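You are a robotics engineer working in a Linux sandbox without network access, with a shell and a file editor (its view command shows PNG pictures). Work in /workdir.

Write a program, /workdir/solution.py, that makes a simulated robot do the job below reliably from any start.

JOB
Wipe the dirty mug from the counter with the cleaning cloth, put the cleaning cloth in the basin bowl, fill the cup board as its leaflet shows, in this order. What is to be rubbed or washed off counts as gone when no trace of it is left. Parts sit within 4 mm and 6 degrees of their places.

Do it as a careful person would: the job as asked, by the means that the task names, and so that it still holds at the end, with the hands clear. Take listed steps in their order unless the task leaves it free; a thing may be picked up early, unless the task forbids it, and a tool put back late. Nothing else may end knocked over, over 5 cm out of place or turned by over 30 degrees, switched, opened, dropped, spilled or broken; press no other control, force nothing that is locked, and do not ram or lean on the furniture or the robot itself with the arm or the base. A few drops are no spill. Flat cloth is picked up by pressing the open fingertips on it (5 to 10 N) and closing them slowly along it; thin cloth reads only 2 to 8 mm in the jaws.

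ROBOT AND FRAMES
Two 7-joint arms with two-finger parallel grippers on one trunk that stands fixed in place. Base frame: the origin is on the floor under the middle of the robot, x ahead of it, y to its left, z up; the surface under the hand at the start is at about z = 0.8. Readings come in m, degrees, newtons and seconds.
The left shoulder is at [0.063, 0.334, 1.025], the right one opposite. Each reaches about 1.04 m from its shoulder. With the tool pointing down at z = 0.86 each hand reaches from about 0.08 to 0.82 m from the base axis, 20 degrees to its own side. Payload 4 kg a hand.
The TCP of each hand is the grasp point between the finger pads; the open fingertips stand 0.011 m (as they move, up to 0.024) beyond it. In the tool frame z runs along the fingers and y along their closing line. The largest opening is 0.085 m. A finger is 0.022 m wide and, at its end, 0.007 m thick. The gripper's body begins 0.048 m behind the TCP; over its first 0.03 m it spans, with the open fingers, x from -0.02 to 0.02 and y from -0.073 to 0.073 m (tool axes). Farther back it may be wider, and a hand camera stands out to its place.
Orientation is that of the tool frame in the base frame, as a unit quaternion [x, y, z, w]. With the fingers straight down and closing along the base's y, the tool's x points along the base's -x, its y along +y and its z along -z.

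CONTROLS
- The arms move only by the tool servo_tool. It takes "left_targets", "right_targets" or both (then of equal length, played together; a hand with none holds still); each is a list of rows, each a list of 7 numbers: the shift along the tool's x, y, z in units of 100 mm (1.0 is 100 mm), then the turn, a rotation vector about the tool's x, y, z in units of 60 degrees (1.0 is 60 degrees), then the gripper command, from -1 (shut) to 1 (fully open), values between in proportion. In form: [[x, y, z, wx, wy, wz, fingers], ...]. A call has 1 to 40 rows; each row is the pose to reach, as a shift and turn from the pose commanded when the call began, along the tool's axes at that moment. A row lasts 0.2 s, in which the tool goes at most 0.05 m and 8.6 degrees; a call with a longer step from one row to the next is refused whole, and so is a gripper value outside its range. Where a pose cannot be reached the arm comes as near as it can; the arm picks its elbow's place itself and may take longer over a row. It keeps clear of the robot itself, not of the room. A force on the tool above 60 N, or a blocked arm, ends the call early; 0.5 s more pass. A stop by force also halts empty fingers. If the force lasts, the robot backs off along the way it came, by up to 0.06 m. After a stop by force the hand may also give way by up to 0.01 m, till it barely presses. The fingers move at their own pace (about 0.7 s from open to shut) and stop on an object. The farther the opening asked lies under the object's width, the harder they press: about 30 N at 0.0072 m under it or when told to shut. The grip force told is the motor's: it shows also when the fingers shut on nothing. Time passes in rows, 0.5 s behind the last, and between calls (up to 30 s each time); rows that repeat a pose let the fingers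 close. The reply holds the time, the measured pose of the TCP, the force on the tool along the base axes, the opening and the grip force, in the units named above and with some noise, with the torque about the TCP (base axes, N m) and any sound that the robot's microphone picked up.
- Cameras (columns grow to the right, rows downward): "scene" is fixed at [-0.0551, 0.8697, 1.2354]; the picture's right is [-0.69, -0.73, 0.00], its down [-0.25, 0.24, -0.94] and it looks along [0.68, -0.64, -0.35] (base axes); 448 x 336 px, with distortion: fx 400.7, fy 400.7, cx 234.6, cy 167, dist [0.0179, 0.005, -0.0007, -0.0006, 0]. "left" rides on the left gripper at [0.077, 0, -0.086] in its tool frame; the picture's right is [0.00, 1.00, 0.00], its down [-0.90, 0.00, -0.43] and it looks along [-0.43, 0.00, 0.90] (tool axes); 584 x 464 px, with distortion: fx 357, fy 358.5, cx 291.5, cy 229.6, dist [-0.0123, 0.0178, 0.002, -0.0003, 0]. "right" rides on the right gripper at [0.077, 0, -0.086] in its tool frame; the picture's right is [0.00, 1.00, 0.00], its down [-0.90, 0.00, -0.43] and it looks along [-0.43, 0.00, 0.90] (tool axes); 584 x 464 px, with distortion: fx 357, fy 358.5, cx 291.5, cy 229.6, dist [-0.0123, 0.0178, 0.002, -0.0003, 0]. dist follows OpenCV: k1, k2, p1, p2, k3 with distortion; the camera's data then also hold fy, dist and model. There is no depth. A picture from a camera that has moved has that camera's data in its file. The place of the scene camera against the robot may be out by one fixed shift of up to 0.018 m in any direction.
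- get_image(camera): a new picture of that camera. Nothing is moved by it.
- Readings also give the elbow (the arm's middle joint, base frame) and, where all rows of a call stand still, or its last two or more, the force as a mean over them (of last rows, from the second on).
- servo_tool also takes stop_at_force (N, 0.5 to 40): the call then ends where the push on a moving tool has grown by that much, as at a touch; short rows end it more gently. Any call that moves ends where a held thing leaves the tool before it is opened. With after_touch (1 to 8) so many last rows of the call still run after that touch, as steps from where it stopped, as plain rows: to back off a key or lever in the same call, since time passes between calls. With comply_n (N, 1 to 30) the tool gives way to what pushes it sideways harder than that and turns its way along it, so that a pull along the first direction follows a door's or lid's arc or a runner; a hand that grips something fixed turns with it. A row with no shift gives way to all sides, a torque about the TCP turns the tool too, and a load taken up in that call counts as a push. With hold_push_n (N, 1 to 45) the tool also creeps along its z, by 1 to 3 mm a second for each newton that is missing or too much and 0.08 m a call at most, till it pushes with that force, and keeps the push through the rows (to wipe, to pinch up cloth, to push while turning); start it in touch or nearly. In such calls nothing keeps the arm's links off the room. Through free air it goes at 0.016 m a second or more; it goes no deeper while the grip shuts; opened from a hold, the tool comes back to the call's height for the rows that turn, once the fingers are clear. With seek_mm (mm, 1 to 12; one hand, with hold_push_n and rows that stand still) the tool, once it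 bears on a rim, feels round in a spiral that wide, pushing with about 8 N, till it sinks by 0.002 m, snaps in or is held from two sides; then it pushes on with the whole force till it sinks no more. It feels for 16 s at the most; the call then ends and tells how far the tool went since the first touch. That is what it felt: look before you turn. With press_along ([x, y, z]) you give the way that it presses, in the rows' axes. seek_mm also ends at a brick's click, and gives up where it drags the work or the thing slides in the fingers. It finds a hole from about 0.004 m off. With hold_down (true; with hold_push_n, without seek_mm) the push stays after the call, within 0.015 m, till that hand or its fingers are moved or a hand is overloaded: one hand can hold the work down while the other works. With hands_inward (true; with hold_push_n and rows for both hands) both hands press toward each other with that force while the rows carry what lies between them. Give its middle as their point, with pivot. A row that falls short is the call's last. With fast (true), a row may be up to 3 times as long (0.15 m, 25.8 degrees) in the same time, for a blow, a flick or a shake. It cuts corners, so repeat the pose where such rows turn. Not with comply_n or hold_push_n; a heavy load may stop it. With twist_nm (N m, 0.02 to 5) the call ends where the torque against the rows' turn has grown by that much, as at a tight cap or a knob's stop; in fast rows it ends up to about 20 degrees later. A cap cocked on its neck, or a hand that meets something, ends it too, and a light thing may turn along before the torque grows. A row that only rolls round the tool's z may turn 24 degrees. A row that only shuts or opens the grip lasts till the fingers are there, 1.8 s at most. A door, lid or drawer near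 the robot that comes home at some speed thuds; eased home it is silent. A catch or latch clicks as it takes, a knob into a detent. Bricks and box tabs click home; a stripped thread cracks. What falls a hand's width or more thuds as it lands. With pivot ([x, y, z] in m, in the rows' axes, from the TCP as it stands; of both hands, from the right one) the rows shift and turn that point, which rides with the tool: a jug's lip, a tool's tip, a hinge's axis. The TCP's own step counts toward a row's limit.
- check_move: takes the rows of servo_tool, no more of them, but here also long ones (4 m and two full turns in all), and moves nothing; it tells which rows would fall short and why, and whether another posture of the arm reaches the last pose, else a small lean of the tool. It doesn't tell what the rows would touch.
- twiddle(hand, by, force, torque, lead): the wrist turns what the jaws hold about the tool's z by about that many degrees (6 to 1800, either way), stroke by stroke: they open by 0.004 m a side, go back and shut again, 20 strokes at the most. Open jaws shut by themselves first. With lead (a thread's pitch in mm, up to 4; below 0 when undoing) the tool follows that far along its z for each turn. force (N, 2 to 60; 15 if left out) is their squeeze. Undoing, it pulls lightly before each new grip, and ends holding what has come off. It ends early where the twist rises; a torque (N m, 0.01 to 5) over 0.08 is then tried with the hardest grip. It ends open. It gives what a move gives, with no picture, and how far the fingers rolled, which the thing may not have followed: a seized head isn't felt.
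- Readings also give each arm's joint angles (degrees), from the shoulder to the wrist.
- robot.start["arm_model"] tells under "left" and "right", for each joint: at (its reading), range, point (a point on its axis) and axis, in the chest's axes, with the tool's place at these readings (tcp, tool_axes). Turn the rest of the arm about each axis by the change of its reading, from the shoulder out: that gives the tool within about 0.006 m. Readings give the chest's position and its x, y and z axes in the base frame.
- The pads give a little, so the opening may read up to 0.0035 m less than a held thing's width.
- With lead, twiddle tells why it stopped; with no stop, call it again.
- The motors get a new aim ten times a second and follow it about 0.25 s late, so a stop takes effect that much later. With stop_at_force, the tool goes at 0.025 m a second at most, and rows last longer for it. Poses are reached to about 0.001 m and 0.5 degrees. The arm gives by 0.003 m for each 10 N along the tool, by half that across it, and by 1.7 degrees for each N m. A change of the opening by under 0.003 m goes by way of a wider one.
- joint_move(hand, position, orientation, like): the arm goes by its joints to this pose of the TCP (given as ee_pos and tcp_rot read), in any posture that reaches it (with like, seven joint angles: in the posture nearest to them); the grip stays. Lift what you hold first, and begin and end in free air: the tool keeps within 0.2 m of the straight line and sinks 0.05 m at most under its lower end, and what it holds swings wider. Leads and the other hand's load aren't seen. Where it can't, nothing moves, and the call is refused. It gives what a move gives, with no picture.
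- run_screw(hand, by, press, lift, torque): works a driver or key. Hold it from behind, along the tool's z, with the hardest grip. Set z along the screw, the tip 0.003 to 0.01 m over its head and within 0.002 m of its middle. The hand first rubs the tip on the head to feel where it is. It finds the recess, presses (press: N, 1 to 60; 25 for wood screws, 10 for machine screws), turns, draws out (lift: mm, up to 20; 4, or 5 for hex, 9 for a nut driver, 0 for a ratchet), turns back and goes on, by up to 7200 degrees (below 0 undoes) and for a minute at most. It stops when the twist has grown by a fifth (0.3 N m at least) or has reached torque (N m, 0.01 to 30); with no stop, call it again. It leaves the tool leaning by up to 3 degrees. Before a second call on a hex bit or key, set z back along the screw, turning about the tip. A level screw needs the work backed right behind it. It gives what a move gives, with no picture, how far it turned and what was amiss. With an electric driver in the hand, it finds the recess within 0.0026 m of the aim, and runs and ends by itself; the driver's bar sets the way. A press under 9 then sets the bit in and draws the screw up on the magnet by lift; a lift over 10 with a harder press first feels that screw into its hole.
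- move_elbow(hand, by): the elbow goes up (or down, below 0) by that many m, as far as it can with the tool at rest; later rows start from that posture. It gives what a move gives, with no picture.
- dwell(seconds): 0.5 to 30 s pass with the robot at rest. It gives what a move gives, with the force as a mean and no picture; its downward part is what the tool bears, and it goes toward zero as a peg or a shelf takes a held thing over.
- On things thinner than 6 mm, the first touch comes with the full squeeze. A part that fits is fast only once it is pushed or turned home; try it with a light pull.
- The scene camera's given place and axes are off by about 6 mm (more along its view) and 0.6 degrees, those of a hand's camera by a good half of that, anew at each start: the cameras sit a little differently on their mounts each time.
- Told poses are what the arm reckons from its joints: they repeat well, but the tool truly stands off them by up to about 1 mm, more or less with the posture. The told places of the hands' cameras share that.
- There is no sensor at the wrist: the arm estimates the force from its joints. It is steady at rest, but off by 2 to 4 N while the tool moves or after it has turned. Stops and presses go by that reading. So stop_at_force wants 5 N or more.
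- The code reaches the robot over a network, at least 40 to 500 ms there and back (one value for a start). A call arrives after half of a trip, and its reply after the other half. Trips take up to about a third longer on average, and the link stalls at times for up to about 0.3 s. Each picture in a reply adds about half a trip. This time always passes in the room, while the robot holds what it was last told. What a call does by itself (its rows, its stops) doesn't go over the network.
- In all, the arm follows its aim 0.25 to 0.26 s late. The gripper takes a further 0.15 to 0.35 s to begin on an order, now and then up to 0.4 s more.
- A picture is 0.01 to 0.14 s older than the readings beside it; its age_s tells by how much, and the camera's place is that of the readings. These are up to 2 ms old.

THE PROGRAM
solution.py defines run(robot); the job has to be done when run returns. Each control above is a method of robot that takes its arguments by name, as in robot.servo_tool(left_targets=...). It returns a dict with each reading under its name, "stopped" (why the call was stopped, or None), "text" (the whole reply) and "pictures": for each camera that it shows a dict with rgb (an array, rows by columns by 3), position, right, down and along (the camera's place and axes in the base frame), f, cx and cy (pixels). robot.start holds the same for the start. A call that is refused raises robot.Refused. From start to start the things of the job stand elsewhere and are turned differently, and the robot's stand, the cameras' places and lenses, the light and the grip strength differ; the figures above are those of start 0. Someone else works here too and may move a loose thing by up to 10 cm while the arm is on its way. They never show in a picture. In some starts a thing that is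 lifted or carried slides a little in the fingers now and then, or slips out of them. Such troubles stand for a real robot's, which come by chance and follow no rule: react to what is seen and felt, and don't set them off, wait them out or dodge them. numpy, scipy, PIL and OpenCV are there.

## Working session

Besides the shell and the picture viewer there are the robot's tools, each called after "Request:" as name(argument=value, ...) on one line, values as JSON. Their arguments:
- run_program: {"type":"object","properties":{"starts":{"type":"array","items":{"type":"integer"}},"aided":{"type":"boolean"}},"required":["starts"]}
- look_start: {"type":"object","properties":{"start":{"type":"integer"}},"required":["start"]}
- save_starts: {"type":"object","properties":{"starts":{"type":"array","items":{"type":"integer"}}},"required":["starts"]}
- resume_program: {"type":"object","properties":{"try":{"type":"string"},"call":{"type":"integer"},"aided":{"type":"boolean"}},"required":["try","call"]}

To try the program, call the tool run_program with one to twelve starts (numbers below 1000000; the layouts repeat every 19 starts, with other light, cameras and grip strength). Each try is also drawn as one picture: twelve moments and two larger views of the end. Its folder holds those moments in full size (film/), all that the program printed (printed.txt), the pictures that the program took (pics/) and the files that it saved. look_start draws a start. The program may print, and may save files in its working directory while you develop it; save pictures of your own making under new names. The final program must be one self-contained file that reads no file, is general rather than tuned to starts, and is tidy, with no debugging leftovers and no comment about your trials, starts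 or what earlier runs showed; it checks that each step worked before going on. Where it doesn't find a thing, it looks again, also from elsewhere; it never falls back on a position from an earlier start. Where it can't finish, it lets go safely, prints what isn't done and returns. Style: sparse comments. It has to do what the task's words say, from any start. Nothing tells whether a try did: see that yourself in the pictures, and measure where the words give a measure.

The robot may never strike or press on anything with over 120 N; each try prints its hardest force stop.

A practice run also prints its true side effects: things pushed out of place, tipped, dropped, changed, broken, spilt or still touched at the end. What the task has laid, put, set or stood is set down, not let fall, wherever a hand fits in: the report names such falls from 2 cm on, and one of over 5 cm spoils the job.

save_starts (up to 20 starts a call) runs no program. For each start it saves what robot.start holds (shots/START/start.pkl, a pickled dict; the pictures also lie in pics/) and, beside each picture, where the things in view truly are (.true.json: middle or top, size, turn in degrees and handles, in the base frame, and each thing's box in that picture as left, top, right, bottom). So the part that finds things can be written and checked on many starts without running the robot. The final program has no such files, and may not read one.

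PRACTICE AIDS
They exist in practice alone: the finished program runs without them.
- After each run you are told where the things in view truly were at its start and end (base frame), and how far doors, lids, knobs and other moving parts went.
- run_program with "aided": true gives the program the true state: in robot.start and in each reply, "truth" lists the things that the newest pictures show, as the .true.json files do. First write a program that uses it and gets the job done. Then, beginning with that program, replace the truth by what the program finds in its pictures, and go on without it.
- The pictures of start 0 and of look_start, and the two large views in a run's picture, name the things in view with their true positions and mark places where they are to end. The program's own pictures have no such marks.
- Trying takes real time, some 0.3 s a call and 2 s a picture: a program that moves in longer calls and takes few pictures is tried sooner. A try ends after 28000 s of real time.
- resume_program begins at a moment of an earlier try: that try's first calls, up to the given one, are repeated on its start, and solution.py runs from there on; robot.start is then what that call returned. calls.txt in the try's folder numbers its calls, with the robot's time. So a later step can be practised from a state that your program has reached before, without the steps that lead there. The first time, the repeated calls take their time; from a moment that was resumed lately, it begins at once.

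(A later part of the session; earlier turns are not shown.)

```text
                                                                                                                                                                                                                                                                                                                                                                                                                                                                                                                                                                                                                                                                                                                                                                                                                                                                                                                                                                                                                                                                                                                                                                                                                                                                                                                                                                                                                                                                                                                                                                                                                                                                                                                                                                                                                                                                                                                                                                                                                                                                                                                                                                                                                                                                                                                                                                                                                           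                                                                                                                                                                       .

start 7: the program ran to its end; ended at 254 s after 145 calls; force stops 0; side effects: none; picture: runs/009_start7/film.png
truly, at the start (base frame, m): cleaning cloth middle [0.785, -0.332, 0.815], its own corners [[0.728, -0.324, 0.822], [0.812, -0.346, 0.834], [0.845, -0.263, 0.804], [0.765, -0.257, 0.813]], 41% lying open; mug middle [0.425, -0.17, 0.844], turned -179.0 degrees; basin bowl top [0.895, 0.05, 0.828], turned -90.0 degrees; cup board middle [0.72, 0.417, 0.81], turned -84.0 degrees; steel coaster middle [0.431, 0.124, 0.812], turned -6.0 degrees; mug middle [0.414, -0.022, 0.844], turned -169.0 degrees; steel coaster middle [0.443, 0.238, 0.812], turned -6.0 degrees; steel coaster middle [0.454, 0.351, 0.812], turned -6.0 degrees; clear glass middle [0.414, -0.361, 0.843], turned -162.0 degrees; steel coaster middle [0.466, 0.464, 0.812], turned -6.0 degrees; smoked glass middle [0.521, -0.278, 0.844], turned -6.0 degrees; long tray middle [0.449, 0.294, 0.804], turned -96.0 degrees
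truly, at the end (base frame, m): cleaning cloth middle [0.785, -0.332, 0.815], its own corners [[0.728, -0.324, 0.822], [0.812, -0.346, 0.834], [0.845, -0.263, 0.804], [0.765, -0.257, 0.813]], 41% lying open; mug middle [0.806, 0.355, 0.866], turned -81.0 degrees; basin bowl top [0.895, 0.05, 0.828], turned -90.0 degrees; cup board middle [0.72, 0.418, 0.81], turned -84.0 degrees; steel coaster middle [0.657, 0.481, 0.822], turned -7.0 degrees; mug middle [0.791, 0.48, 0.862], turned -84.0 degrees; steel coaster middle [0.672, 0.346, 0.822], turned -7.0 degrees; steel coaster middle [0.792, 0.495, 0.822], turned -7.0 degrees; clear glass middle [0.657, 0.481, 0.861], turned -159.0 degrees; steel coaster middle [0.804, 0.369, 0.828], turned -9.0 degrees; smoked glass middle [0.671, 0.344, 0.862], turned -6.0 degrees; long tray middle [0.449, 0.294, 0.804], turned -96.0 degrees; hairbrush middle [0.676, 0.663, 0.82], turned -42.0 degrees; top left vanity drawer middle [0.55, 0.51, 0.678], slid to 0.0 (shut 0.0, open 0.465)
truly, parts that move: dish soap pump slides from 0 (shut) to 14 (open) mm: -0 at the start, -0 to -0 on the way, -0 at the end; top left vanity drawer slides from 0 (shut) to 465 (open) mm: 0 at the start, 0 to 0 on the way, 0 at the end; second left vanity drawer slides from 0 (shut) to 465 (open) mm: 0 at the start, 0 to 0 on the way, 0 at the end; third left vanity drawer slides from 0 (shut) to 465 (open) mm: 0 at the start, 0 to 0 on the way, 0 at the end; top right vanity drawer slides from 0 (shut) to 465 (open) mm: 0 at the start, 0 to 0 on the way, 0 at the end; second right vanity drawer slides from 0 (shut) to 465 (open) mm: 0 at the start, 0 to 0 on the way, 0 at the end; pop-up plug slides from 0 (shut) to 11 (open) mm: -0 at the start,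 -0 to -0 on the way, -0 at the end
                                                                                                                                                                                                                                                                                                                                                                                                                                                                                                                                                                                                                                                                                                                                                                                                                                                                                                                                                                                                                                                                                                                                                                                                                                                                                                                                                                                                                                                                                                                                                                                                                                                                                                                                                                                                                                                                                                                                                                                                                                                                                                                                                                                                                                                                                                                                                                                                                                                            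                                                                                                                                      .
```

```bash
cd /workdir && for s in 1 3 4 9 13 14 6 7; do echo "=== $s"; grep -E "^(SHIFT|FELT|RESULT|NO ROUTE|NOT|CARRY|BOARD|PLAN.*None)" runs/009_start$s/printed.txt | cut -c1-110; done
```

```text
=== 1
BOARD Board(at=array([0.756, 0.372, 0.82 ]), yaw=-86.0, kinds=())
SHIFT [-0.004   0.0316  0.    ]
FELT [-0.0001 -0.0002 -0.0013  0.0172  0.3323 -0.133 ]
BOARD Board(at=array([0.756, 0.373, 0.82 ]), yaw=-86.0, kinds=())
FELT [ 0.0008 -0.0001 -0.0057 -0.0874  0.2433 -0.0481]
RESULT coaster [ 1.5 -0.2 -3.5] -2.0
RESULT coaster [-8.1 -0.8  1.5] -3.0
RESULT coaster [ 1.2  1.2 -3.5] 1.0
RESULT coaster [-0.4  0.6 -3.5] -5.0
RESULT cream mug [ 0.9  4.  -3. ] 2.0
RESULT grey mug [ 1.4  7.4 -2.5] 18.0
RESULT smoked glass [-1.   1.4  0.5] 1.0
RESULT smoked glass [-1.8 -3.8 -2.5] 6.0
RESULT clear glass [-2.  -0.6  0.5] 5.0
RESULT clear glass [-0.4  2.6 -2.5] -1.0
BOARD Board(at=array([0.756, 0.373, 0.82 ]), yaw=-86.0, kinds=())
=== 3
BOARD Board(at=array([0.587, 0.433, 0.82 ]), yaw=93.0, kinds=())
FELT [ 0.0011  0.0004 -0.0055 -0.0464 -0.1483 -0.0653]
RESULT coaster [-0.5  0.5 -3.5] 0.0
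RESULT coaster [ 0.6  0.7 -3.5] 0.0
RESULT coaster [-0.6 -0.5 -3.5] -2.0
RESULT coaster [2.4 3.7 0.5] -1.0
RESULT cream mug [ 2.7 -1.4 -0. ] 1.0
RESULT grey mug [-4.6  2.8  0.5] -6.0
NOT THERE [  0.4311  -0.4011   0.9434 -63.4081  33.       0.    ] [  0.4465  -0.0216   0.9556 -27.1395  26.452
NOT THERE [  0.4597  -0.3853   0.9304 -40.      27.      -4.5   ] [  0.448   -0.0229   0.9555 -27.1591  26.587
CARRY STOPPED
RESULT smoked glass [-200.4 -920.3  -20.5] 0.0
NOT THERE [  0.3139  -0.3785   0.945  -70.6005  25.       0.    ] [  0.4256  -0.0329   0.9557 -36.1931  22.240
NOT THERE [  0.3453  -0.3805   0.9276 -40.      20.      -5.    ] [  0.4257  -0.0325   0.9559 -36.1655  22.312
CARRY STOPPED
RESULT clear glass [-321.5 -778.5  -20.5] 0.0
BOARD Board(at=array([0.587, 0.433, 0.82 ]), yaw=93.0, kinds=())
=== 4
BOARD Board(at=array([0.72 , 0.269, 0.82 ]), yaw=-87.0, kinds=())
SHIFT [-0.004   0.0362  0.    ]
FELT [-0.0006 -0.0005 -0.0004 -0.1273  0.4399 -0.0324]
BOARD Board(at=array([0.721, 0.271, 0.82 ]), yaw=-87.0, kinds=())
FELT [ 0.0006 -0.0001 -0.005  -0.3685 -0.0751  0.1517]
RESULT coaster [-0.4  2.3 -0.5] 30.0
RESULT coaster [-0.4  0.5 -3.5] 42.0
RESULT coaster [-1.6  0.3 -3.5] -4.0
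RESULT coaster [-0.5  1.5 -3.5] -4.0
RESULT cream mug [ 1.  -2.5 -3. ] -4.0
RESULT grey mug [27.5  5.3 -5.5] 55.0
RESULT smoked glass [-1.7 -0.4  0.5] 1.0
RESULT smoked glass [ 0.4 -4.7 -2.5] 5.0
RESULT clear glass [0.3 1.6 0.5] 1.0
RESULT clear glass [ 2.5 -2.5 -2.5] 7.0
BOARD Board(at=array([0.72 , 0.271, 0.82 ]), yaw=-87.0, kinds=())
=== 9
BOARD Board(at=array([0.711, 0.274, 0.82 ]), yaw=-91.0, kinds=())
SHIFT [-0.004   0.0369  0.    ]
FELT [ 0.    0.   -0.01  0.    0.    0.  ]
BOARD Board(at=array([0.708, 0.308, 0.82 ]), yaw=-91.0, kinds=())
FELT [ 0.0002  0.0001 -0.0052 -0.1848 -0.1208  0.0591]
RESULT coaster [ 0.8  0.9 -3.5] 1.0
RESULT coaster [ 0.2  0.9 -3.5] 2.0
RESULT coaster [-0.2  2.5 -3.5] -3.0
RESULT coaster [-0.8  1.5 -3.5] -3.0
RESULT cream mug [-1.5 -1.1 -3. ] -1.0
RESULT grey mug [6.3 0.3 0.5] 1.0
RESULT grey mug [-2.5  3.9 -2.5] 0.0
RESULT smoked glass [1.3 0.  0.5] 1.0
RESULT smoked glass [-1.8 -3.5 -2.5] -1.0
RESULT clear glass [-0.7  3.   0.5] -3.0
RESULT clear glass [-0.2  0.5 -2.5] 1.0
BOARD Board(at=array([0.708, 0.308, 0.82 ]), yaw=-91.0, kinds=())
=== 13
BOARD Board(at=array([0.699, 0.442, 0.82 ]), yaw=-93.0, kinds=())
SHIFT [-0.004   0.0214  0.    ]
FELT [ 0.0001 -0.0002 -0.0024 -0.2077 -0.1145 -0.0032]
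BOARD Board(at=array([0.76 , 0.453, 0.82 ]), yaw=-94.0, kinds=())
FELT [-0.0002 -0.0006 -0.006   0.2653  0.2181 -0.0485]
RESULT coaster [-8.5 -2.8  1.5] -11.0
RESULT coaster [-9.1 -3.2  1.5] 18.0
RESULT coaster [-0.8 -0.2 -3.5] -1.0
RESULT coaster [-0.4  1.4 -3.5] 1.0
RESULT cream mug [ 3.1  5.2 -1. ] 2.0
RESULT grey mug [ 0.9  4.8 -2.5] 4.0
RESULT smoked glass [ 0.6  1.4 -2.5] -1.0
RESULT clear glass [-0.8 -0.2 -2.5] 8.0
BOARD Board(at=array([0.76 , 0.453, 0.82 ]), yaw=-94.0, kinds=())
=== 14
BOARD Board(at=array([0.682, 0.381, 0.82 ]), yaw=-87.0, kinds=())
SHIFT [-0.004   0.0242  0.    ]
FELT [-0.      0.0003 -0.0005 -0.0117 -0.1308 -0.028 ]
BOARD Board(at=array([0.682, 0.381, 0.82 ]), yaw=-87.0, kinds=())
FELT [-0.0002 -0.0006 -0.0052  0.2246 -0.1734  0.15  ]
RESULT coaster [ 0.6  0.3 -3.5] 1.0
RESULT coaster [-0.4  0.5 -3.5] 2.0
RESULT coaster [ 0.4  0.3 -3.5] -2.0
RESULT coaster [-0.5  0.5 -3.5] 1.0
RESULT cream mug [-4.   1.4 -3. ] -1.0
RESULT grey mug [-2.4  4.9 -2.5] 9.0
RESULT smoked glass [ 0.4 -1.7 -2.5] -2.0
PLAN left clear glass None
BOARD Board(at=array([0.682, 0.381, 0.82 ]), yaw=-87.0, kinds=())
=== 6
BOARD Board(at=array([0.69 , 0.261, 0.82 ]), yaw=-75.0, kinds=())
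SHIFT [-0.004   0.0229  0.    ]
FELT [-0.0002  0.0002 -0.0005 -0.0141  0.1711 -0.0655]
BOARD Board(at=array([0.69 , 0.261, 0.82 ]), yaw=-75.0, kinds=())
FELT [-0.0006  0.0001 -0.005  -0.102  -0.1393  0.3109]
RESULT coaster [ 0.2  1.8 -3.5] 45.0
RESULT coaster [-0.8  0.4 -3.5] 2.0
RESULT coaster [-0.4  0.7 -3.5] 3.0
RESULT coaster [ 0.6  1.3 -3.5] -1.0
RESULT cream mug [-5.1  4.6 -3. ] 1.0
RESULT grey mug [3.2 3.1 0.5] -2.0
RESULT grey mug [ 2.1  6.4 -2.5] 7.0
RESULT smoked glass [ 2.1 -1.7  0.5] -1.0
RESULT smoked glass [-0.4 -1.3 -2.5] 0.0
RESULT clear glass [-1.9  1.3  0.5] -4.0
RESULT clear glass [-0.4 -0.7 -2.5] 0.0
BOARD Board(at=array([0.69 , 0.261, 0.82 ]), yaw=-75.0, kinds=())
=== 7
BOARD Board(at=array([0.72 , 0.417, 0.82 ]), yaw=-84.0, kinds=())
SHIFT [-0.004   0.0334  0.    ]
FELT [-0.0001 -0.0002  0.0003 -0.3872  0.4373 -0.2827]
BOARD Board(at=array([0.72 , 0.418, 0.82 ]), yaw=-84.0, kinds=())
FELT [-0.0009 -0.0006 -0.0045 -0.0154 -0.6419  0.4509]
RESULT coaster [-0.6  3.9  0.5] 0.0
RESULT coaster [ 1.5  0.6 -3.5] -1.0
RESULT coaster [ 0.6  1.  -3.5] -1.0
RESULT coaster [-0.3  1.7 -3.5] -1.0
RESULT cream mug [-2.5  5.5 -3. ] 0.0
RESULT grey mug [-2.6 14.6  1.5] 3.0
RESULT smoked glass [-0.4 -1.  -2.5] 0.0
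RESULT clear glass [-0.3  1.7 -2.5] 3.0
BOARD Board(at=array([0.72 , 0.418, 0.82 ]), yaw=-84.0, kinds=())
```

View /workdir/runs/009_start9/film.png

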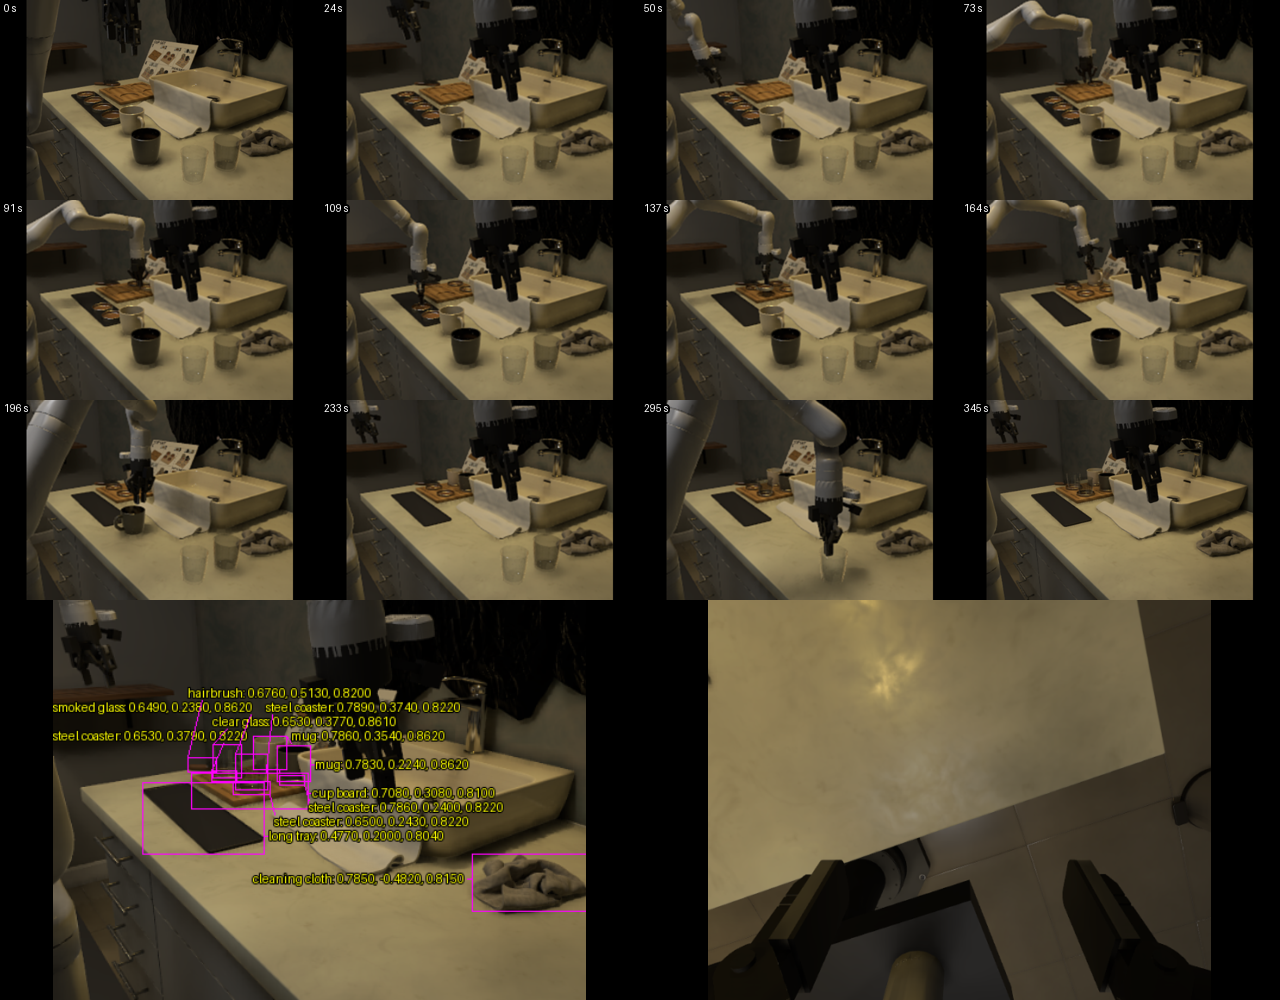

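```bash
cd /workdir && sed -n 1,110p runs/009_start9/printed.txt | cut -c1-210
```

```text
#1 t6.5 r [0.4025, -0.4602, 1.1399] F [1.6, -4.2, 6.4] gap 0.0852 0.1 q [-13, -1, 12, 92, -5, 79, 26] 
#2 pic right
#3 t8.7 r [0.4025, -0.2598, 1.1404] F [1.0, -4.3, 5.1] gap 0.0852 0.2 q [3, -4, -10, 94, 2, 78, -13] 
#4 pic right
#5 t11.0 r [0.6571, -0.2498, 1.1273] F [1.3, -2.0, 5.4] gap 0.0852 0.1 q [5, 19, -8, 76, 10, 56, -15] 
#6 pic right
#7 t14.1 r [0.3795, -0.5198, 1.0795] F [0.7, -4.2, 6.2] gap 0.0852 0.1 q [-24, 1, 9, 100, -3, 69, 14] 
#8 t24.3 l [0.4021, 0.0195, 1.1404] F [4.3, 4.1, 2.2] gap 0.0852 0.0 q [63, 14, 20, 74, 4, 84, -43] 
#9 pic left
#10 t27.1 l [0.4025, 0.3603, 1.1395] F [4.0, 3.5, 4.3] gap 0.0852 0.1 q [43, -8, 42, 96, 6, 78, -1] 
#11 pic left
#12 t29.2 l [0.5867, 0.3607, 1.0889] F [2.2, 1.7, 5.9] gap 0.0852 0.0 q [31, 15, 46, 91, -19, 56, 20] 
#13 pic left
#14 t31.1 l [0.6518, 0.2741, 1.0109] F [3.7, 3.0, 4.0] gap 0.0852 0.0 q [34, 30, 43, 85, -26, 52, 14] 
#15 pic left
BOARD Board(at=array([0.711, 0.274, 0.82 ]), yaw=-91.0, kinds=())
SHIFT [-0.004   0.0369  0.    ]
#16 t33.0 l [0.6556, 0.2749, 0.8512] F [4.0, 2.4, 4.1] gap 0.0564 0.0 q [22, 52, 37, 69, -31, 68, 15] 
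#17 t37.9 l [0.6549, 0.2754, 0.8335] F [-1.1, -0.6, 3.0] gap 0.0564 0.4 q [22, 53, 36, 70, -31, 66, 16] 
FELT [ 0.    0.   -0.01  0.    0.    0.  ]
#18 t38.8 l [0.6549, 0.2754, 0.8335] F [-0.4, -0.4, 2.1] gap 0.0564 0.2 q [22, 53, 36, 70, -31, 66, 16] 
#19 t40.2 l [0.6554, 0.2757, 0.8356] F [-0.7, -0.6, 3.4] gap 0.044 45.2 q [22, 53, 36, 70, -31, 66, 16] 
#20 t42.9 l [0.6523, 0.3096, 0.8356] F [2.9, -3.6, 4.8] gap 0.044 44.7 q [19, 52, 36, 71, -30, 65, 19] 
#21 t44.6 l [0.6521, 0.3096, 0.8354] F [1.0, -0.6, -0.4] gap 0.0556 0.1 q [19, 52, 35, 71, -30, 65, 19] 
#22 t45.5 l [0.6509, 0.3121, 0.8735] F [-1.3, 1.5, -0.5] gap 0.0556 0.1 q [19, 50, 36, 70, -29, 69, 18] 
#23 t47.2 l [0.6517, 0.2735, 1.0118] F [-0.9, 0.0, -1.1] gap 0.0852 0.1 q [33, 29, 42, 85, -26, 52, 14] 
#24 pic left
BOARD Board(at=array([0.708, 0.308, 0.82 ]), yaw=-91.0, kinds=())
#25 t49.7 l [0.4401, 0.3665, 0.885] F [-1.0, -0.7, 0.0] gap 0.0852 0.1 q [26, 16, 38, 131, -32, 21, 34] 
#26 pic left
    before coaster [0.487  0.37   0.8035] -3.0 tilt 0
PLAN left coaster Plan(cost=np.float64(0.8885048013978532), side=-1, take=array([ 0.4547,  0.4018,  0.8378, 42.    ,  8.    , -0.    ]), put=array([ 0.7558,  0.4059,  0.8513, 42.    ,  8.    , -0.    ]))
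#27 t52.2 l [0.4543, 0.4019, 0.8607] F [-0.4, 0.4, 1.0] gap 0.0296 0.1 q [30, 30, 52, 119, -32, 39, -1] 
#28 t59.5 l [0.4549, 0.4019, 0.8326] F [-2.0, 0.6, 0.6] gap 0.0296 0.1 q [26, 33, 47, 120, -37, 34, 3] ["stopped in row 33 (left hand): the force on the tool changed by as much as was asked; the commanded pose 
FELT [ 0.0002  0.0001 -0.0052 -0.1848 -0.1208  0.0591]
#29 t60.4 l [0.4546, 0.4014, 0.8375] F [1.0, 0.0, -0.6] gap 0.0296 0.0 q [27, 32, 47, 120, -36, 34, 2] 
#30 t61.9 l [0.4548, 0.4015, 0.8375] F [0.7, -0.1, 0.1] gap 0.0044 41.0 q [27, 32, 47, 120, -36, 34, 2] 
#31 pic left
    pinched coaster [0.486  0.371  0.8035] -3.0 tilt 0
#32 t63.7 l [0.4542, 0.4019, 0.8842] F [1.0, -1.4, -2.2] gap 0.0044 41.6 q [33, 28, 54, 117, -28, 42, -5] 
#33 t66.5 l [0.7558, 0.4063, 0.884] F [-0.3, -0.1, -1.5] gap 0.0044 40.9 q [10, 62, 46, 44, -36, 78, -23] 
#34 pic left
    held coaster [0.787  0.376  0.8505] -3.0 tilt 1
#35 t68.0 l [0.7552, 0.4066, 0.859] F [0.9, -0.7, -2.2] gap 0.0044 40.5 q [10, 63, 45, 46, -36, 75, -22] 
#36 t71.4 l [0.7563, 0.4061, 0.8507] F [2.5, -0.4, 1.5] gap 0.0044 41.7 q [10, 63, 44, 47, -36, 73, -22] ["stopped in row 13 (left hand): the force on the tool changed by as much as was asked; the commanded pos
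DOWN [ 0.0005  0.0002 -0.0006  0.1706  0.0915 -0.048 ]
#37 t72.7 l [0.7554, 0.4066, 0.8506] F [-0.7, 0.8, -0.6] gap 0.024 0.1 q [10, 63, 45, 47, -36, 73, -22] 
#38 t74.0 l [0.7552, 0.4065, 0.8966] F [0.3, 0.6, -1.2] gap 0.024 0.1 q [9, 61, 45, 43, -35, 79, -23] 
#39 t76.0 l [0.7409, 0.3716, 0.8986] F [0.0, -0.5, 0.6] gap 0.0852 0.1 q [13, 48, 35, 70, -34, 53, 22] 
#40 pic left
    after coaster [0.789  0.375  0.8135] -2.0 tilt 0
RESULT coaster [ 0.8  0.9 -3.5] 1.0
#41 t79.2 l [0.434, 0.266, 0.8845] F [-1.8, 0.8, 2.6] gap 0.0852 0.0 q [35, 15, 31, 131, -27, 20, 28] 
#42 pic left
    before coaster [0.481  0.257  0.8035] -3.0 tilt 0
PLAN left coaster Plan(cost=np.float64(0.9676808432587841), side=-1, take=array([ 0.4531,  0.2927,  0.8378, 34.5   ,  8.    , -0.    ]), put=array([ 0.7579,  0.2748,  0.8513, 34.5   ,  8.    , -0.    ]))
#43 t81.7 l [0.4526, 0.2934, 0.8601] F [1.0, -0.2, 0.7] gap 0.03 0.1 q [47, 30, 51, 119, -30, 38, -11] 
#44 t83.3 l [0.4528, 0.2931, 0.8375] F [-1.7, -0.6, 1.8] gap 0.03 0.1 q [44, 32, 48, 121, -34, 34, -9] 
#45 t85.2 l [0.4526, 0.2932, 0.8371] F [-0.8, -0.5, 1.3] gap 0.0036 40.2 q [44, 32, 48, 121, -34, 34, -9] 
#46 pic left
    pinched coaster [0.479  0.258  0.8045] -3.0 tilt 0
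#47 t86.9 l [0.4524, 0.2932, 0.8842] F [-2.2, 0.2, -1.5] gap 0.0036 40.8 q [49, 27, 54, 118, -26, 42, -15] 
#48 t89.6 l [0.757, 0.2758, 0.8835] F [-1.0, 1.3, -0.2] gap 0.0036 40.8 q [20, 62, 45, 43, -35, 78, -26] 
#49 pic left
    held coaster [0.784  0.241  0.8515] -3.0 tilt 0
#50 t91.3 l [0.7572, 0.275, 0.8591] F [0.8, 0.0, -0.1] gap 0.0036 40.6 q [21, 63, 44, 46, -35, 75, -26] 
#51 t95.0 l [0.7586, 0.2744, 0.849] F [2.3, -0.9, -1.9] gap 0.0036 40.6 q [21, 63, 44, 47, -36, 73, -25] ["stopped in row 15 (left hand): the force on the tool changed by as much as was asked; the commanded pos
DOWN [ 0.0007 -0.0004 -0.0023  0.1285  0.0619 -0.3508]
#52 t96.3 l [0.7572, 0.2756, 0.8501] F [0.0, 0.9, -0.3] gap 0.024 0.1 q [21, 63, 44, 46, -35, 74, -26] 
#53 t97.5 l [0.7566, 0.2755, 0.8974] F [0.4, -0.4, -1.9] gap 0.024 0.1 q [20, 61, 44, 41, -34, 80, -27] 
#54 t99.8 l [0.738, 0.2464, 0.8996] F [-0.6, -0.4, -0.8] gap 0.0852 0.1 q [23, 48, 33, 69, -32, 53, 20] 
#55 pic left
    after coaster [0.786  0.24   0.8135] -1.0 tilt 0
RESULT coaster [ 0.2  0.9 -3.5] 2.0
#56 t102.9 l [0.43, 0.1648, 0.8861] F [0.2, 0.2, 0.2] gap 0.0852 0.0 q [47, 17, 28, 127, -25, 22, 26] 
#57 pic left
    before coaster [0.474  0.143  0.8035] -3.0 tilt 0
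PLAN left coaster Plan(cost=np.float64(0.0012977428295520474), side=-1, take=array([  0.4935,   0.1838,   0.8365, -25.5   ,   0.    ,  -0.    ]), put=array([  0.6727,   0.4173,   0.85  , -25.5   ,   0.    ,  -0
#58 t105.4 l [0.4913, 0.1848, 0.8606] F [-1.3, 0.7, -0.2] gap 0.03 0.1 q [39, 34, 31, 101, -22, 51, 27] 
#59 t107.1 l [0.4915, 0.1856, 0.8379] F [0.9, -1.7, 1.6] gap 0.03 0.0 q [38, 36, 30, 102, -23, 48, 28] 
#60 t108.8 l [0.4916, 0.1856, 0.8379] F [0.6, -1.2, 1.7] gap 0.004 40.8 q [38, 36, 30, 102, -23, 48, 28] 
#61 pic left
    pinched coaster [0.473  0.146  0.8035] -6.0 tilt 0
#62 t110.6 l [0.4918, 0.185, 0.8847] F [0.6, -1.0, -1.0] gap 0.004 41.1 q [40, 32, 33, 99, -21, 55, 26] 
#63 t113.4 l [0.672, 0.4189, 0.8849] F [0.3, -0.6, -0.6] gap 0.004 41.2 q [4, 52, 30, 60, -24, 74, 48] 
#64 pic left
    held coaster [0.653  0.379  0.8505] -6.0 tilt 0
#65 t114.9 l [0.6715, 0.4182, 0.8598] F [1.0, 0.3, 0.3] gap 0.004 41.3 q [5, 53, 31, 62, -25, 71, 49] 
#66 t118.7 l [0.6716, 0.4183, 0.848] F [-0.3, -1.1, 3.8] gap 0.004 41.4 q [5, 54, 30, 63, -26, 70, 49] 
DOWN [ 0.     0.    -0.006  0.     0.     0.   ]
#67 t119.9 l [0.6715, 0.4184, 0.8458] F [0.5, -1.0, 0.0] gap 0.024 0.0 q [5, 54, 30, 63, -26, 70, 49] 
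#68 t121.2 l [0.672, 0.4184, 0.8968] F [1.5, -0.2, -2.1] gap 0.024 0.0 q [5, 51, 31, 59, -24, 76, 48] 
#69 t123.3 l [0.6058, 0.3739, 0.9006] F [0.8, -1.7, -2.3] gap 0.0848 0.1 q [20, 33, 38, 100, -34, 39, 30] 
#70 pic left
    after coaster [0.653  0.379  0.8135] -6.0 tilt 0
RESULT coaster [-0.2  2.5 -3.5] -3.0
#71 t126.5 l [0.4296, 0.0583, 0.8856] F [-1.6, -2.8, -1.7] gap 0.0848 0.2 q [55, 23, 25, 117, -24, 26, 24] 
#72 pic left
    before coaster [0.468  0.029  0.8035] -3.0 tilt 0
PLAN left coaster Plan(cost=np.float64(0.008711308763777008), side=-1, take=array([  0.4974,   0.0634,   0.8365, -40.5   ,   0.    ,  -0.    ]), put=array([  0.6802,   0.2759,   0.85  , -40.5   ,   0.    ,  -0.
#73 t129.0 l [0.4958, 0.0649, 0.861] F [-1.1, -0.8, 0.0] gap 0.03 0.1 q [46, 39, 25, 89, -19, 56, 25] 
#74 t130.6 l [0.495, 0.0644, 0.837] F [0.6, 0.6, -1.3] gap 0.03 0.0 q [46, 41, 24, 90, -20, 53, 26] 
#75 t132.1 l [0.495, 0.0643, 0.8373] F [0.0, 0.2, -1.7] gap 0.0032 40.3 q [46, 41, 24, 90, -20, 53, 26] 
#76 pic left
    pinched coaster [0.467  0.031  0.8035] -6.0 tilt 0
#77 t133.9 l [0.4956, 0.065, 0.8837] F [0.6, 1.3, -3.0] gap 0.0032 40.0 q [46, 37, 25, 88, -18, 59, 24] 
#78 t136.8 l [0.6793, 0.2774, 0.8837] F [1.5, -1.7, -1.6] gap 0.0032 39.6 q [15, 51, 24, 59, -19, 73, 47] 
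#79 pic left
    held coaster [0.651  0.244  0.8495] -6.0 tilt 1
#80 t138.3 l [0.6783, 0.2771, 0.8586] F [0.4, 0.1, -1.3] gap 0.0032 39.8 q [15, 53, 23, 61, -19, 70, 47] 
```

```bash
cd /workdir && sed -n 111,215p runs/009_start9/printed.txt | cut -c1-135; echo; grep -A8 "^SHIFT" runs/009_start1/printed.txt | cut -c1-250
```

```text
#81 t142.4 l [0.6791, 0.276, 0.8471] F [-0.6, 0.3, 1.8] gap 0.0032 40.0 q [15, 53, 23, 62, -19, 69, 47] ["stopped in row 15 (left hand)
DOWN [-0.0011  0.0001 -0.0029 -0.1032 -0.3342  0.2429]
#82 t143.7 l [0.6789, 0.2771, 0.8474] F [-0.8, 0.4, 0.9] gap 0.024 0.2 q [15, 53, 23, 62, -19, 68, 47] 
#83 t145.0 l [0.6802, 0.2773, 0.8958] F [-0.5, 0.0, -1.8] gap 0.024 0.0 q [14, 51, 23, 57, -18, 75, 46] 
#84 t147.1 l [0.6038, 0.25, 0.8985] F [0.3, -0.5, -0.3] gap 0.0852 0.0 q [27, 31, 28, 100, -27, 37, 24] 
#85 pic left
    after coaster [0.65   0.243  0.8135] -6.0 tilt 0
RESULT coaster [-0.8  1.5 -3.5] -3.0
#86 t150.5 l [0.4398, -0.0909, 0.9541] F [-0.4, 0.3, -0.9] gap 0.0852 0.1 q [61, 28, 21, 91, -16, 45, 14] 
#87 pic left
    before cream mug [ 0.4717 -0.127   0.8   ] -89.0 tilt 0
PLAN left cream mug Plan(cost=np.float64(1.0228777934742375), side=1, take=array([  0.4393,  -0.157 ,   0.8864, -44.    ,  14.    ,   2
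#88 t152.5 l [0.4385, -0.1558, 0.9306] F [0.7, 0.6, -1.1] gap 0.03 0.2 q [68, 39, 25, 77, -15, 54, 2] 
#89 t154.9 l [0.4388, -0.156, 0.8873] F [-1.7, -0.1, 2.3] gap 0.03 0.0 q [67, 41, 24, 80, -16, 48, 3] 
#90 t156.4 l [0.4394, -0.1557, 0.8886] F [1.2, 0.5, 4.4] gap 0.0064 44.4 q [68, 42, 24, 80, -16, 48, 2] 
#91 pic left
    pinched cream mug [ 0.4713 -0.127   0.801 ] -88.0 tilt 1
#92 t158.1 l [0.4391, -0.1552, 0.9381] F [-1.0, -1.2, -3.0] gap 0.0064 44.8 q [67, 38, 24, 76, -15, 55, 2] 
#93 t162.4 l [0.7543, 0.3459, 0.9354] F [-0.1, -0.9, -3.8] gap 0.006 44.2 q [0, 52, 17, 49, -25, 73, 61] 
#94 pic left
    held cream mug [0.7857 0.373  0.847 ] -89.0 tilt 3
#95 t163.9 l [0.7542, 0.3463, 0.9146] F [-0.4, -1.4, -1.7] gap 0.006 43.8 q [0, 52, 16, 51, -25, 70, 62] 
#96 t166.7 l [0.7543, 0.3462, 0.9094] F [-0.8, -0.1, -2.3] gap 0.006 44.8 q [1, 52, 16, 52, -25, 68, 62] ["stopped in row 10 (left hand
DOWN [-0.0005  0.001   0.002  -0.0435  0.0885  0.1253]
#97 t167.9 l [0.7547, 0.3462, 0.9097] F [0.3, 0.0, -1.4] gap 0.024 0.0 q [0, 52, 16, 52, -25, 69, 62] 
#98 t169.2 l [0.755, 0.3456, 0.9519] F [-2.5, -0.2, -1.3] gap 0.024 0.1 q [0, 51, 16, 46, -24, 75, 60] 
#99 t171.5 l [0.742, 0.3717, 0.9724] F [-0.2, 0.0, -0.6] gap 0.0852 0.0 q [10, 44, 30, 61, -25, 62, 15] 
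#100 pic left
    after cream mug [0.7867 0.373  0.818 ] -92.0 tilt 0
RESULT cream mug [-1.5 -1.1 -3. ] -1.0
#101 t175.5 l [0.3808, 0.5205, 1.0815] F [0.9, 0.9, -1.0] gap 0.0852 0.1 q [10, 1, 44, 100, -3, 70, 15] 
#102 t177.8 r [0.3654, -0.3464, 0.9512] F [0.8, -4.1, 5.6] gap 0.0852 0.1 q [-13, -2, 3, 131, -21, 40, 62] 
#103 pic right
    before grey mug [ 0.4057 -0.3229  0.8005] 83.0 tilt 0
PLAN right grey mug Plan(cost=np.float64(0.324417419343107), side=1, take=array([ 0.4061, -0.3659,  0.8835,  0.5   ,  0.    ,  3.    ])
#104 t180.1 r [0.4061, -0.3658, 0.9257] F [0.8, -5.1, 5.9] gap 0.0304 0.2 q [-3, 14, 7, 114, -6, 52, 14] 
#105 t182.5 r [0.4062, -0.3656, 0.8827] F [1.4, -0.5, -0.1] gap 0.0304 0.1 q [-3, 19, 6, 118, -7, 44, 15] 
#106 t184.0 r [0.4065, -0.3642, 0.8845] F [0.7, 2.1, 4.3] gap 0.0056 43.4 q [-4, 19, 6, 118, -8, 44, 17] 
#107 pic right
    pinched grey mug [ 0.405  -0.3239  0.8005] 84.0 tilt 1
#108 t185.8 r [0.4054, -0.366, 0.9327] F [-1.2, -1.3, -2.8] gap 0.0056 43.6 q [-3, 14, 7, 114, -5, 53, 13] 
#109 t188.8 r [0.5146, -0.1209, 0.932] F [-0.9, 2.1, -4.6] gap 0.0056 43.6 q [13, 35, -18, 82, 10, 68, 65] 
#110 pic right
    held grey mug [ 0.476  -0.1267  0.8455] -179.0 tilt 4
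#111 t190.8 r [0.5143, -0.121, 0.8899] F [-1.0, 3.2, -4.7] gap 0.0056 43.3 q [14, 38, -18, 85, 11, 62, 64] 
#112 t193.1 r [0.5149, -0.1209, 0.8864] F [0.2, -1.2, -1.9] gap 0.0056 43.8 q [14, 38, -18, 85, 11, 62, 64] ["stopped in row 8 (right h
DOWN [ 0.0006  0.0005  0.0034 -0.1165  0.1226  0.1586]
#113 t194.4 r [0.5147, -0.1211, 0.8867] F [-0.1, -2.1, 0.2] gap 0.024 0.1 q [13, 38, -18, 85, 11, 62, 64] 
#114 t195.7 r [0.5132, -0.1212, 0.929] F [-0.4, -2.3, 1.2] gap 0.024 0.1 q [14, 35, -18, 82, 10, 67, 64] 
#115 t198.4 r [0.4292, -0.1481, 0.9516] F [2.8, -1.6, 1.8] gap 0.0852 0.1 q [27, 9, 2, 119, -1, 34, 1] 
#116 pic right
    after grey mug [ 0.478  -0.1267  0.8005] -179.0 tilt 0
RESULT grey mug [6.3 0.3 0.5] 1.0
#117 t201.4 r [0.3786, -0.5206, 1.0807] F [0.9, -2.3, 1.7] gap 0.0852 0.1 q [-3, 1, 30, 100, -3, 69, 15] 
#118 t205.4 l [0.4332, -0.1127, 0.954] F [-1.2, 0.3, -1.4] gap 0.0852 0.1 q [56, 31, 1, 85, 13, 51, -44] 
#119 pic left
    before grey mug [ 0.478  -0.1267  0.8005] -179.0 tilt 0
PLAN left grey mug Plan(cost=np.float64(1.350940295710628), side=-1, take=array([  0.5025,  -0.0912,   0.8849, -36.5   ,   8.    ,  -3.
#120 t207.3 l [0.5019, -0.0915, 0.9299] F [-0.2, 0.6, -0.4] gap 0.0296 0.1 q [34, 42, -15, 69, 9, 62, -12] 
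#121 t209.6 l [0.5021, -0.092, 0.8868] F [0.6, 0.4, 1.2] gap 0.0296 0.0 q [35, 44, -14, 73, 9, 56, -13] 
#122 t211.3 l [0.5013, -0.092, 0.8881] F [-2.3, -2.2, 1.9] gap 0.0064 44.4 q [34, 44, -15, 73, 9, 56, -12] 
#123 pic left
    pinched grey mug [ 0.479  -0.127   0.8005] -177.0 tilt 1
#124 t213.1 l [0.5023, -0.0916, 0.9366] F [1.6, 0.1, -5.0] gap 0.006 44.0 q [35, 41, -15, 69, 8, 63, -12] 
#125 t218.1 l [0.7513, 0.2653, 0.9349] F [-0.2, 0.1, -2.5] gap 0.006 44.3 q [11, 55, 11, 39, -4, 80, -56] 
#126 pic left
    held grey mug [0.784  0.242  0.8455] -90.0 tilt 3
#127 t219.7 l [0.7507, 0.2646, 0.9136] F [-0.4, -2.1, -2.3] gap 0.006 43.8 q [11, 56, 11, 42, -4, 76, -56] 
#128 t222.4 l [0.7513, 0.2648, 0.908] F [0.0, 2.4, -1.0] gap 0.006 44.4 q [11, 56, 11, 43, -4, 75, -56] ["stopped in row 11 (left hand)
DOWN [ 0.     -0.      0.0026 -0.2093 -0.3558  0.0903]
#129 t224.5 l [0.7505, 0.2637, 0.9068] F [-0.4, 2.4, -0.9] gap 0.024 0.1 q [11, 56, 11, 43, -4, 75, -56] 
#130 t225.8 l [0.7509, 0.2644, 0.949] F [0.4, 0.9, -0.8] gap 0.024 0.1 q [11, 55, 11, 38, -4, 81, -57] 
#131 t228.4 l [0.7387, 0.2445, 0.9705] F [0.5, 2.0, 0.3] gap 0.0852 0.1 q [5, 42, -4, 61, 3, 59, -2] 
#132 pic left
    after grey mug [0.7833 0.243  0.8185] -91.0 tilt 0
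RESULT grey mug [-2.5  3.9 -2.5] 0.0
#133 t232.6 l [0.3799, 0.5181, 1.079] F [-0.6, 1.3, -0.4] gap 0.0852 0.1 q [-22, 1, 10, 100, -3, 69, 14] 
#134 t234.6 r [0.5283, -0.4818, 0.9526] F [1.4, -2.1, 0.8] gap 0.0852 0.1 q [0, 19, 24, 106, -14, 39, 12] 
#135 pic right
    before smoked glass [ 0.603  -0.546   0.8005] -175.0 tilt 0
PLAN right smoked glass Plan(cost=np.float64(0.00746478217500116), side=-1, take=array([  0.6189,  -0.5118,   0.8835, -25.    ,   0.   
#136 t236.4 r [0.6185, -0.5123, 0.9282] F [1.2, -3.8, 2.7] gap 0.0304 0.1 q [-4, 45, 26, 64, -14, 75, 1] 
#137 t238.8 r [0.6184, -0.5123, 0.8847] F [1.0, 1.0, -0.8] gap 0.0304 0.1 q [-4, 47, 25, 68, -14, 68, 2] 
#138 t240.4 r [0.6184, -0.5123, 0.885] F [1.1, 1.0, -1.3] gap 0.0048 42.7 q [-4, 47, 25, 68, -14, 68, 2] 
#139 pic right
    pinched smoked glass [ 0.603  -0.546   0.8005] -174.0 tilt 0
#140 t242.2 r [0.6184, -0.5128, 0.9354] F [-0.6, 1.6, -3.5] gap 0.0048 42.4 q [-4, 44, 25, 64, -13, 75, 1] 
#141 t245.6 r [0.4868, -0.0936, 0.9328] F [1.0, 1.8, -3.1] gap 0.0048 42.5 q [46, 34, 25, 85, -11, 68, -45] 
#142 pic right
    held smoked glass [ 0.472  -0.127   0.8475] -174.0 tilt 0
#143 t247.6 r [0.4873, -0.0934, 0.8902] F [-0.1, 2.7, -3.2] gap 0.0048 42.8 q [45, 36, 24, 88, -12, 62, -44] 
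#144 t250.3 r [0.4874, -0.0934, 0.8853] F [0.0, -1.5, -0.8] gap 0.0048 42.4 q [45, 37, 24, 88, -12, 61, -44] ["stopped in row 10 (right
DOWN [-0.0002 -0.0005  0.0023  0.0086  0.2089 -0.1524]
#145 t251.6 r [0.4875, -0.0933, 0.8857] F [0.0, -1.5, 1.2] gap 0.024 0.0 q [45, 37, 24, 88, -12, 61, -44] 
#146 t252.8 r [0.4878, -0.0932, 0.9279] F [-0.3, -1.1, 0.6] gap 0.024 0.2 q [46, 34, 24, 85, -11, 68, -45] 
#147 t255.2 r [0.4303, -0.1483, 0.9516] F [1.1, -0.3, -0.6] gap 0.0852 0.1 q [37, 9, 13, 119, -4, 34, 5] 
#148 pic right
    after smoked glass [ 0.473  -0.127   0.8005] -174.0 tilt 0
RESULT smoked glass [1.3 0.  0.5] 1.0
#149 t258.1 r [0.3791, -0.5205, 1.0791] F [0.5, -0.2, 0.6] gap 0.0852 0.0 q [7, 1, 41, 101, -3, 69, 15] 
#150 t262.6 l [0.4413, -0.0934, 0.9531] F [0.7, 1.2, -0.1] gap 0.0852 0.1 q [31, 31, -26, 90, 20, 45, -15] 
#151 pic left
    before smoked glass [ 0.473  -0.127   0.8005] -174.0 tilt 0
PLAN left smoked glass Plan(cost=np.float64(0.004658490425067493), side=1, take=array([  0.4457,  -0.1529,   0.8835, -46.5   ,   0.    
#152 t264.9 l [0.445, -0.1542, 0.9268] F [0.4, 2.0, -0.8] gap 0.0296 0.0 q [46, 50, -19, 54, 19, 79, -16] 

SHIFT [-0.004   0.0316  0.    ]
#16 t35.9 l [0.7464, 0.3718, 0.8424] F [-9.1, 2.5, -0.6] gap 0.0852 0.1 q [12, 58, 37, 59, -36, 63, 19] 
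#17 t41.8 l [0.7459, 0.3711, 0.8307] F [0.9, -0.6, 3.2] gap 0.0852 0.3 q [12, 58, 36, 60, -36, 61, 19] ["stopped in row 26 (left hand): the force on the tool changed by as much as was asked; the commanded pose now lies on the row's line, as far along
FELT [-0.0001 -0.0002 -0.0013  0.0172  0.3323 -0.133 ]
#18 t44.0 l [0.7474, 0.3953, 0.8304] F [0.3, -8.3, 18.2] gap 0.0864 0.9 q [8, 58, 35, 59, -37, 61, 22] 
#19 t44.9 l [0.7436, 0.4014, 0.8544] F [0.5, -1.3, -0.4] gap 0.0852 0.1 q [8, 57, 36, 58, -34, 64, 20] 
#20 t46.9 l [0.6606, 0.3715, 1.0127] F [0.7, 0.1, -0.2] gap 0.0852 0.1 q [20, 30, 41, 84, -30, 54, 26] 
#21 pic left
BOARD Board(at=array([0.756, 0.373, 0.82 ]), yaw=-86.0, kinds=())
```

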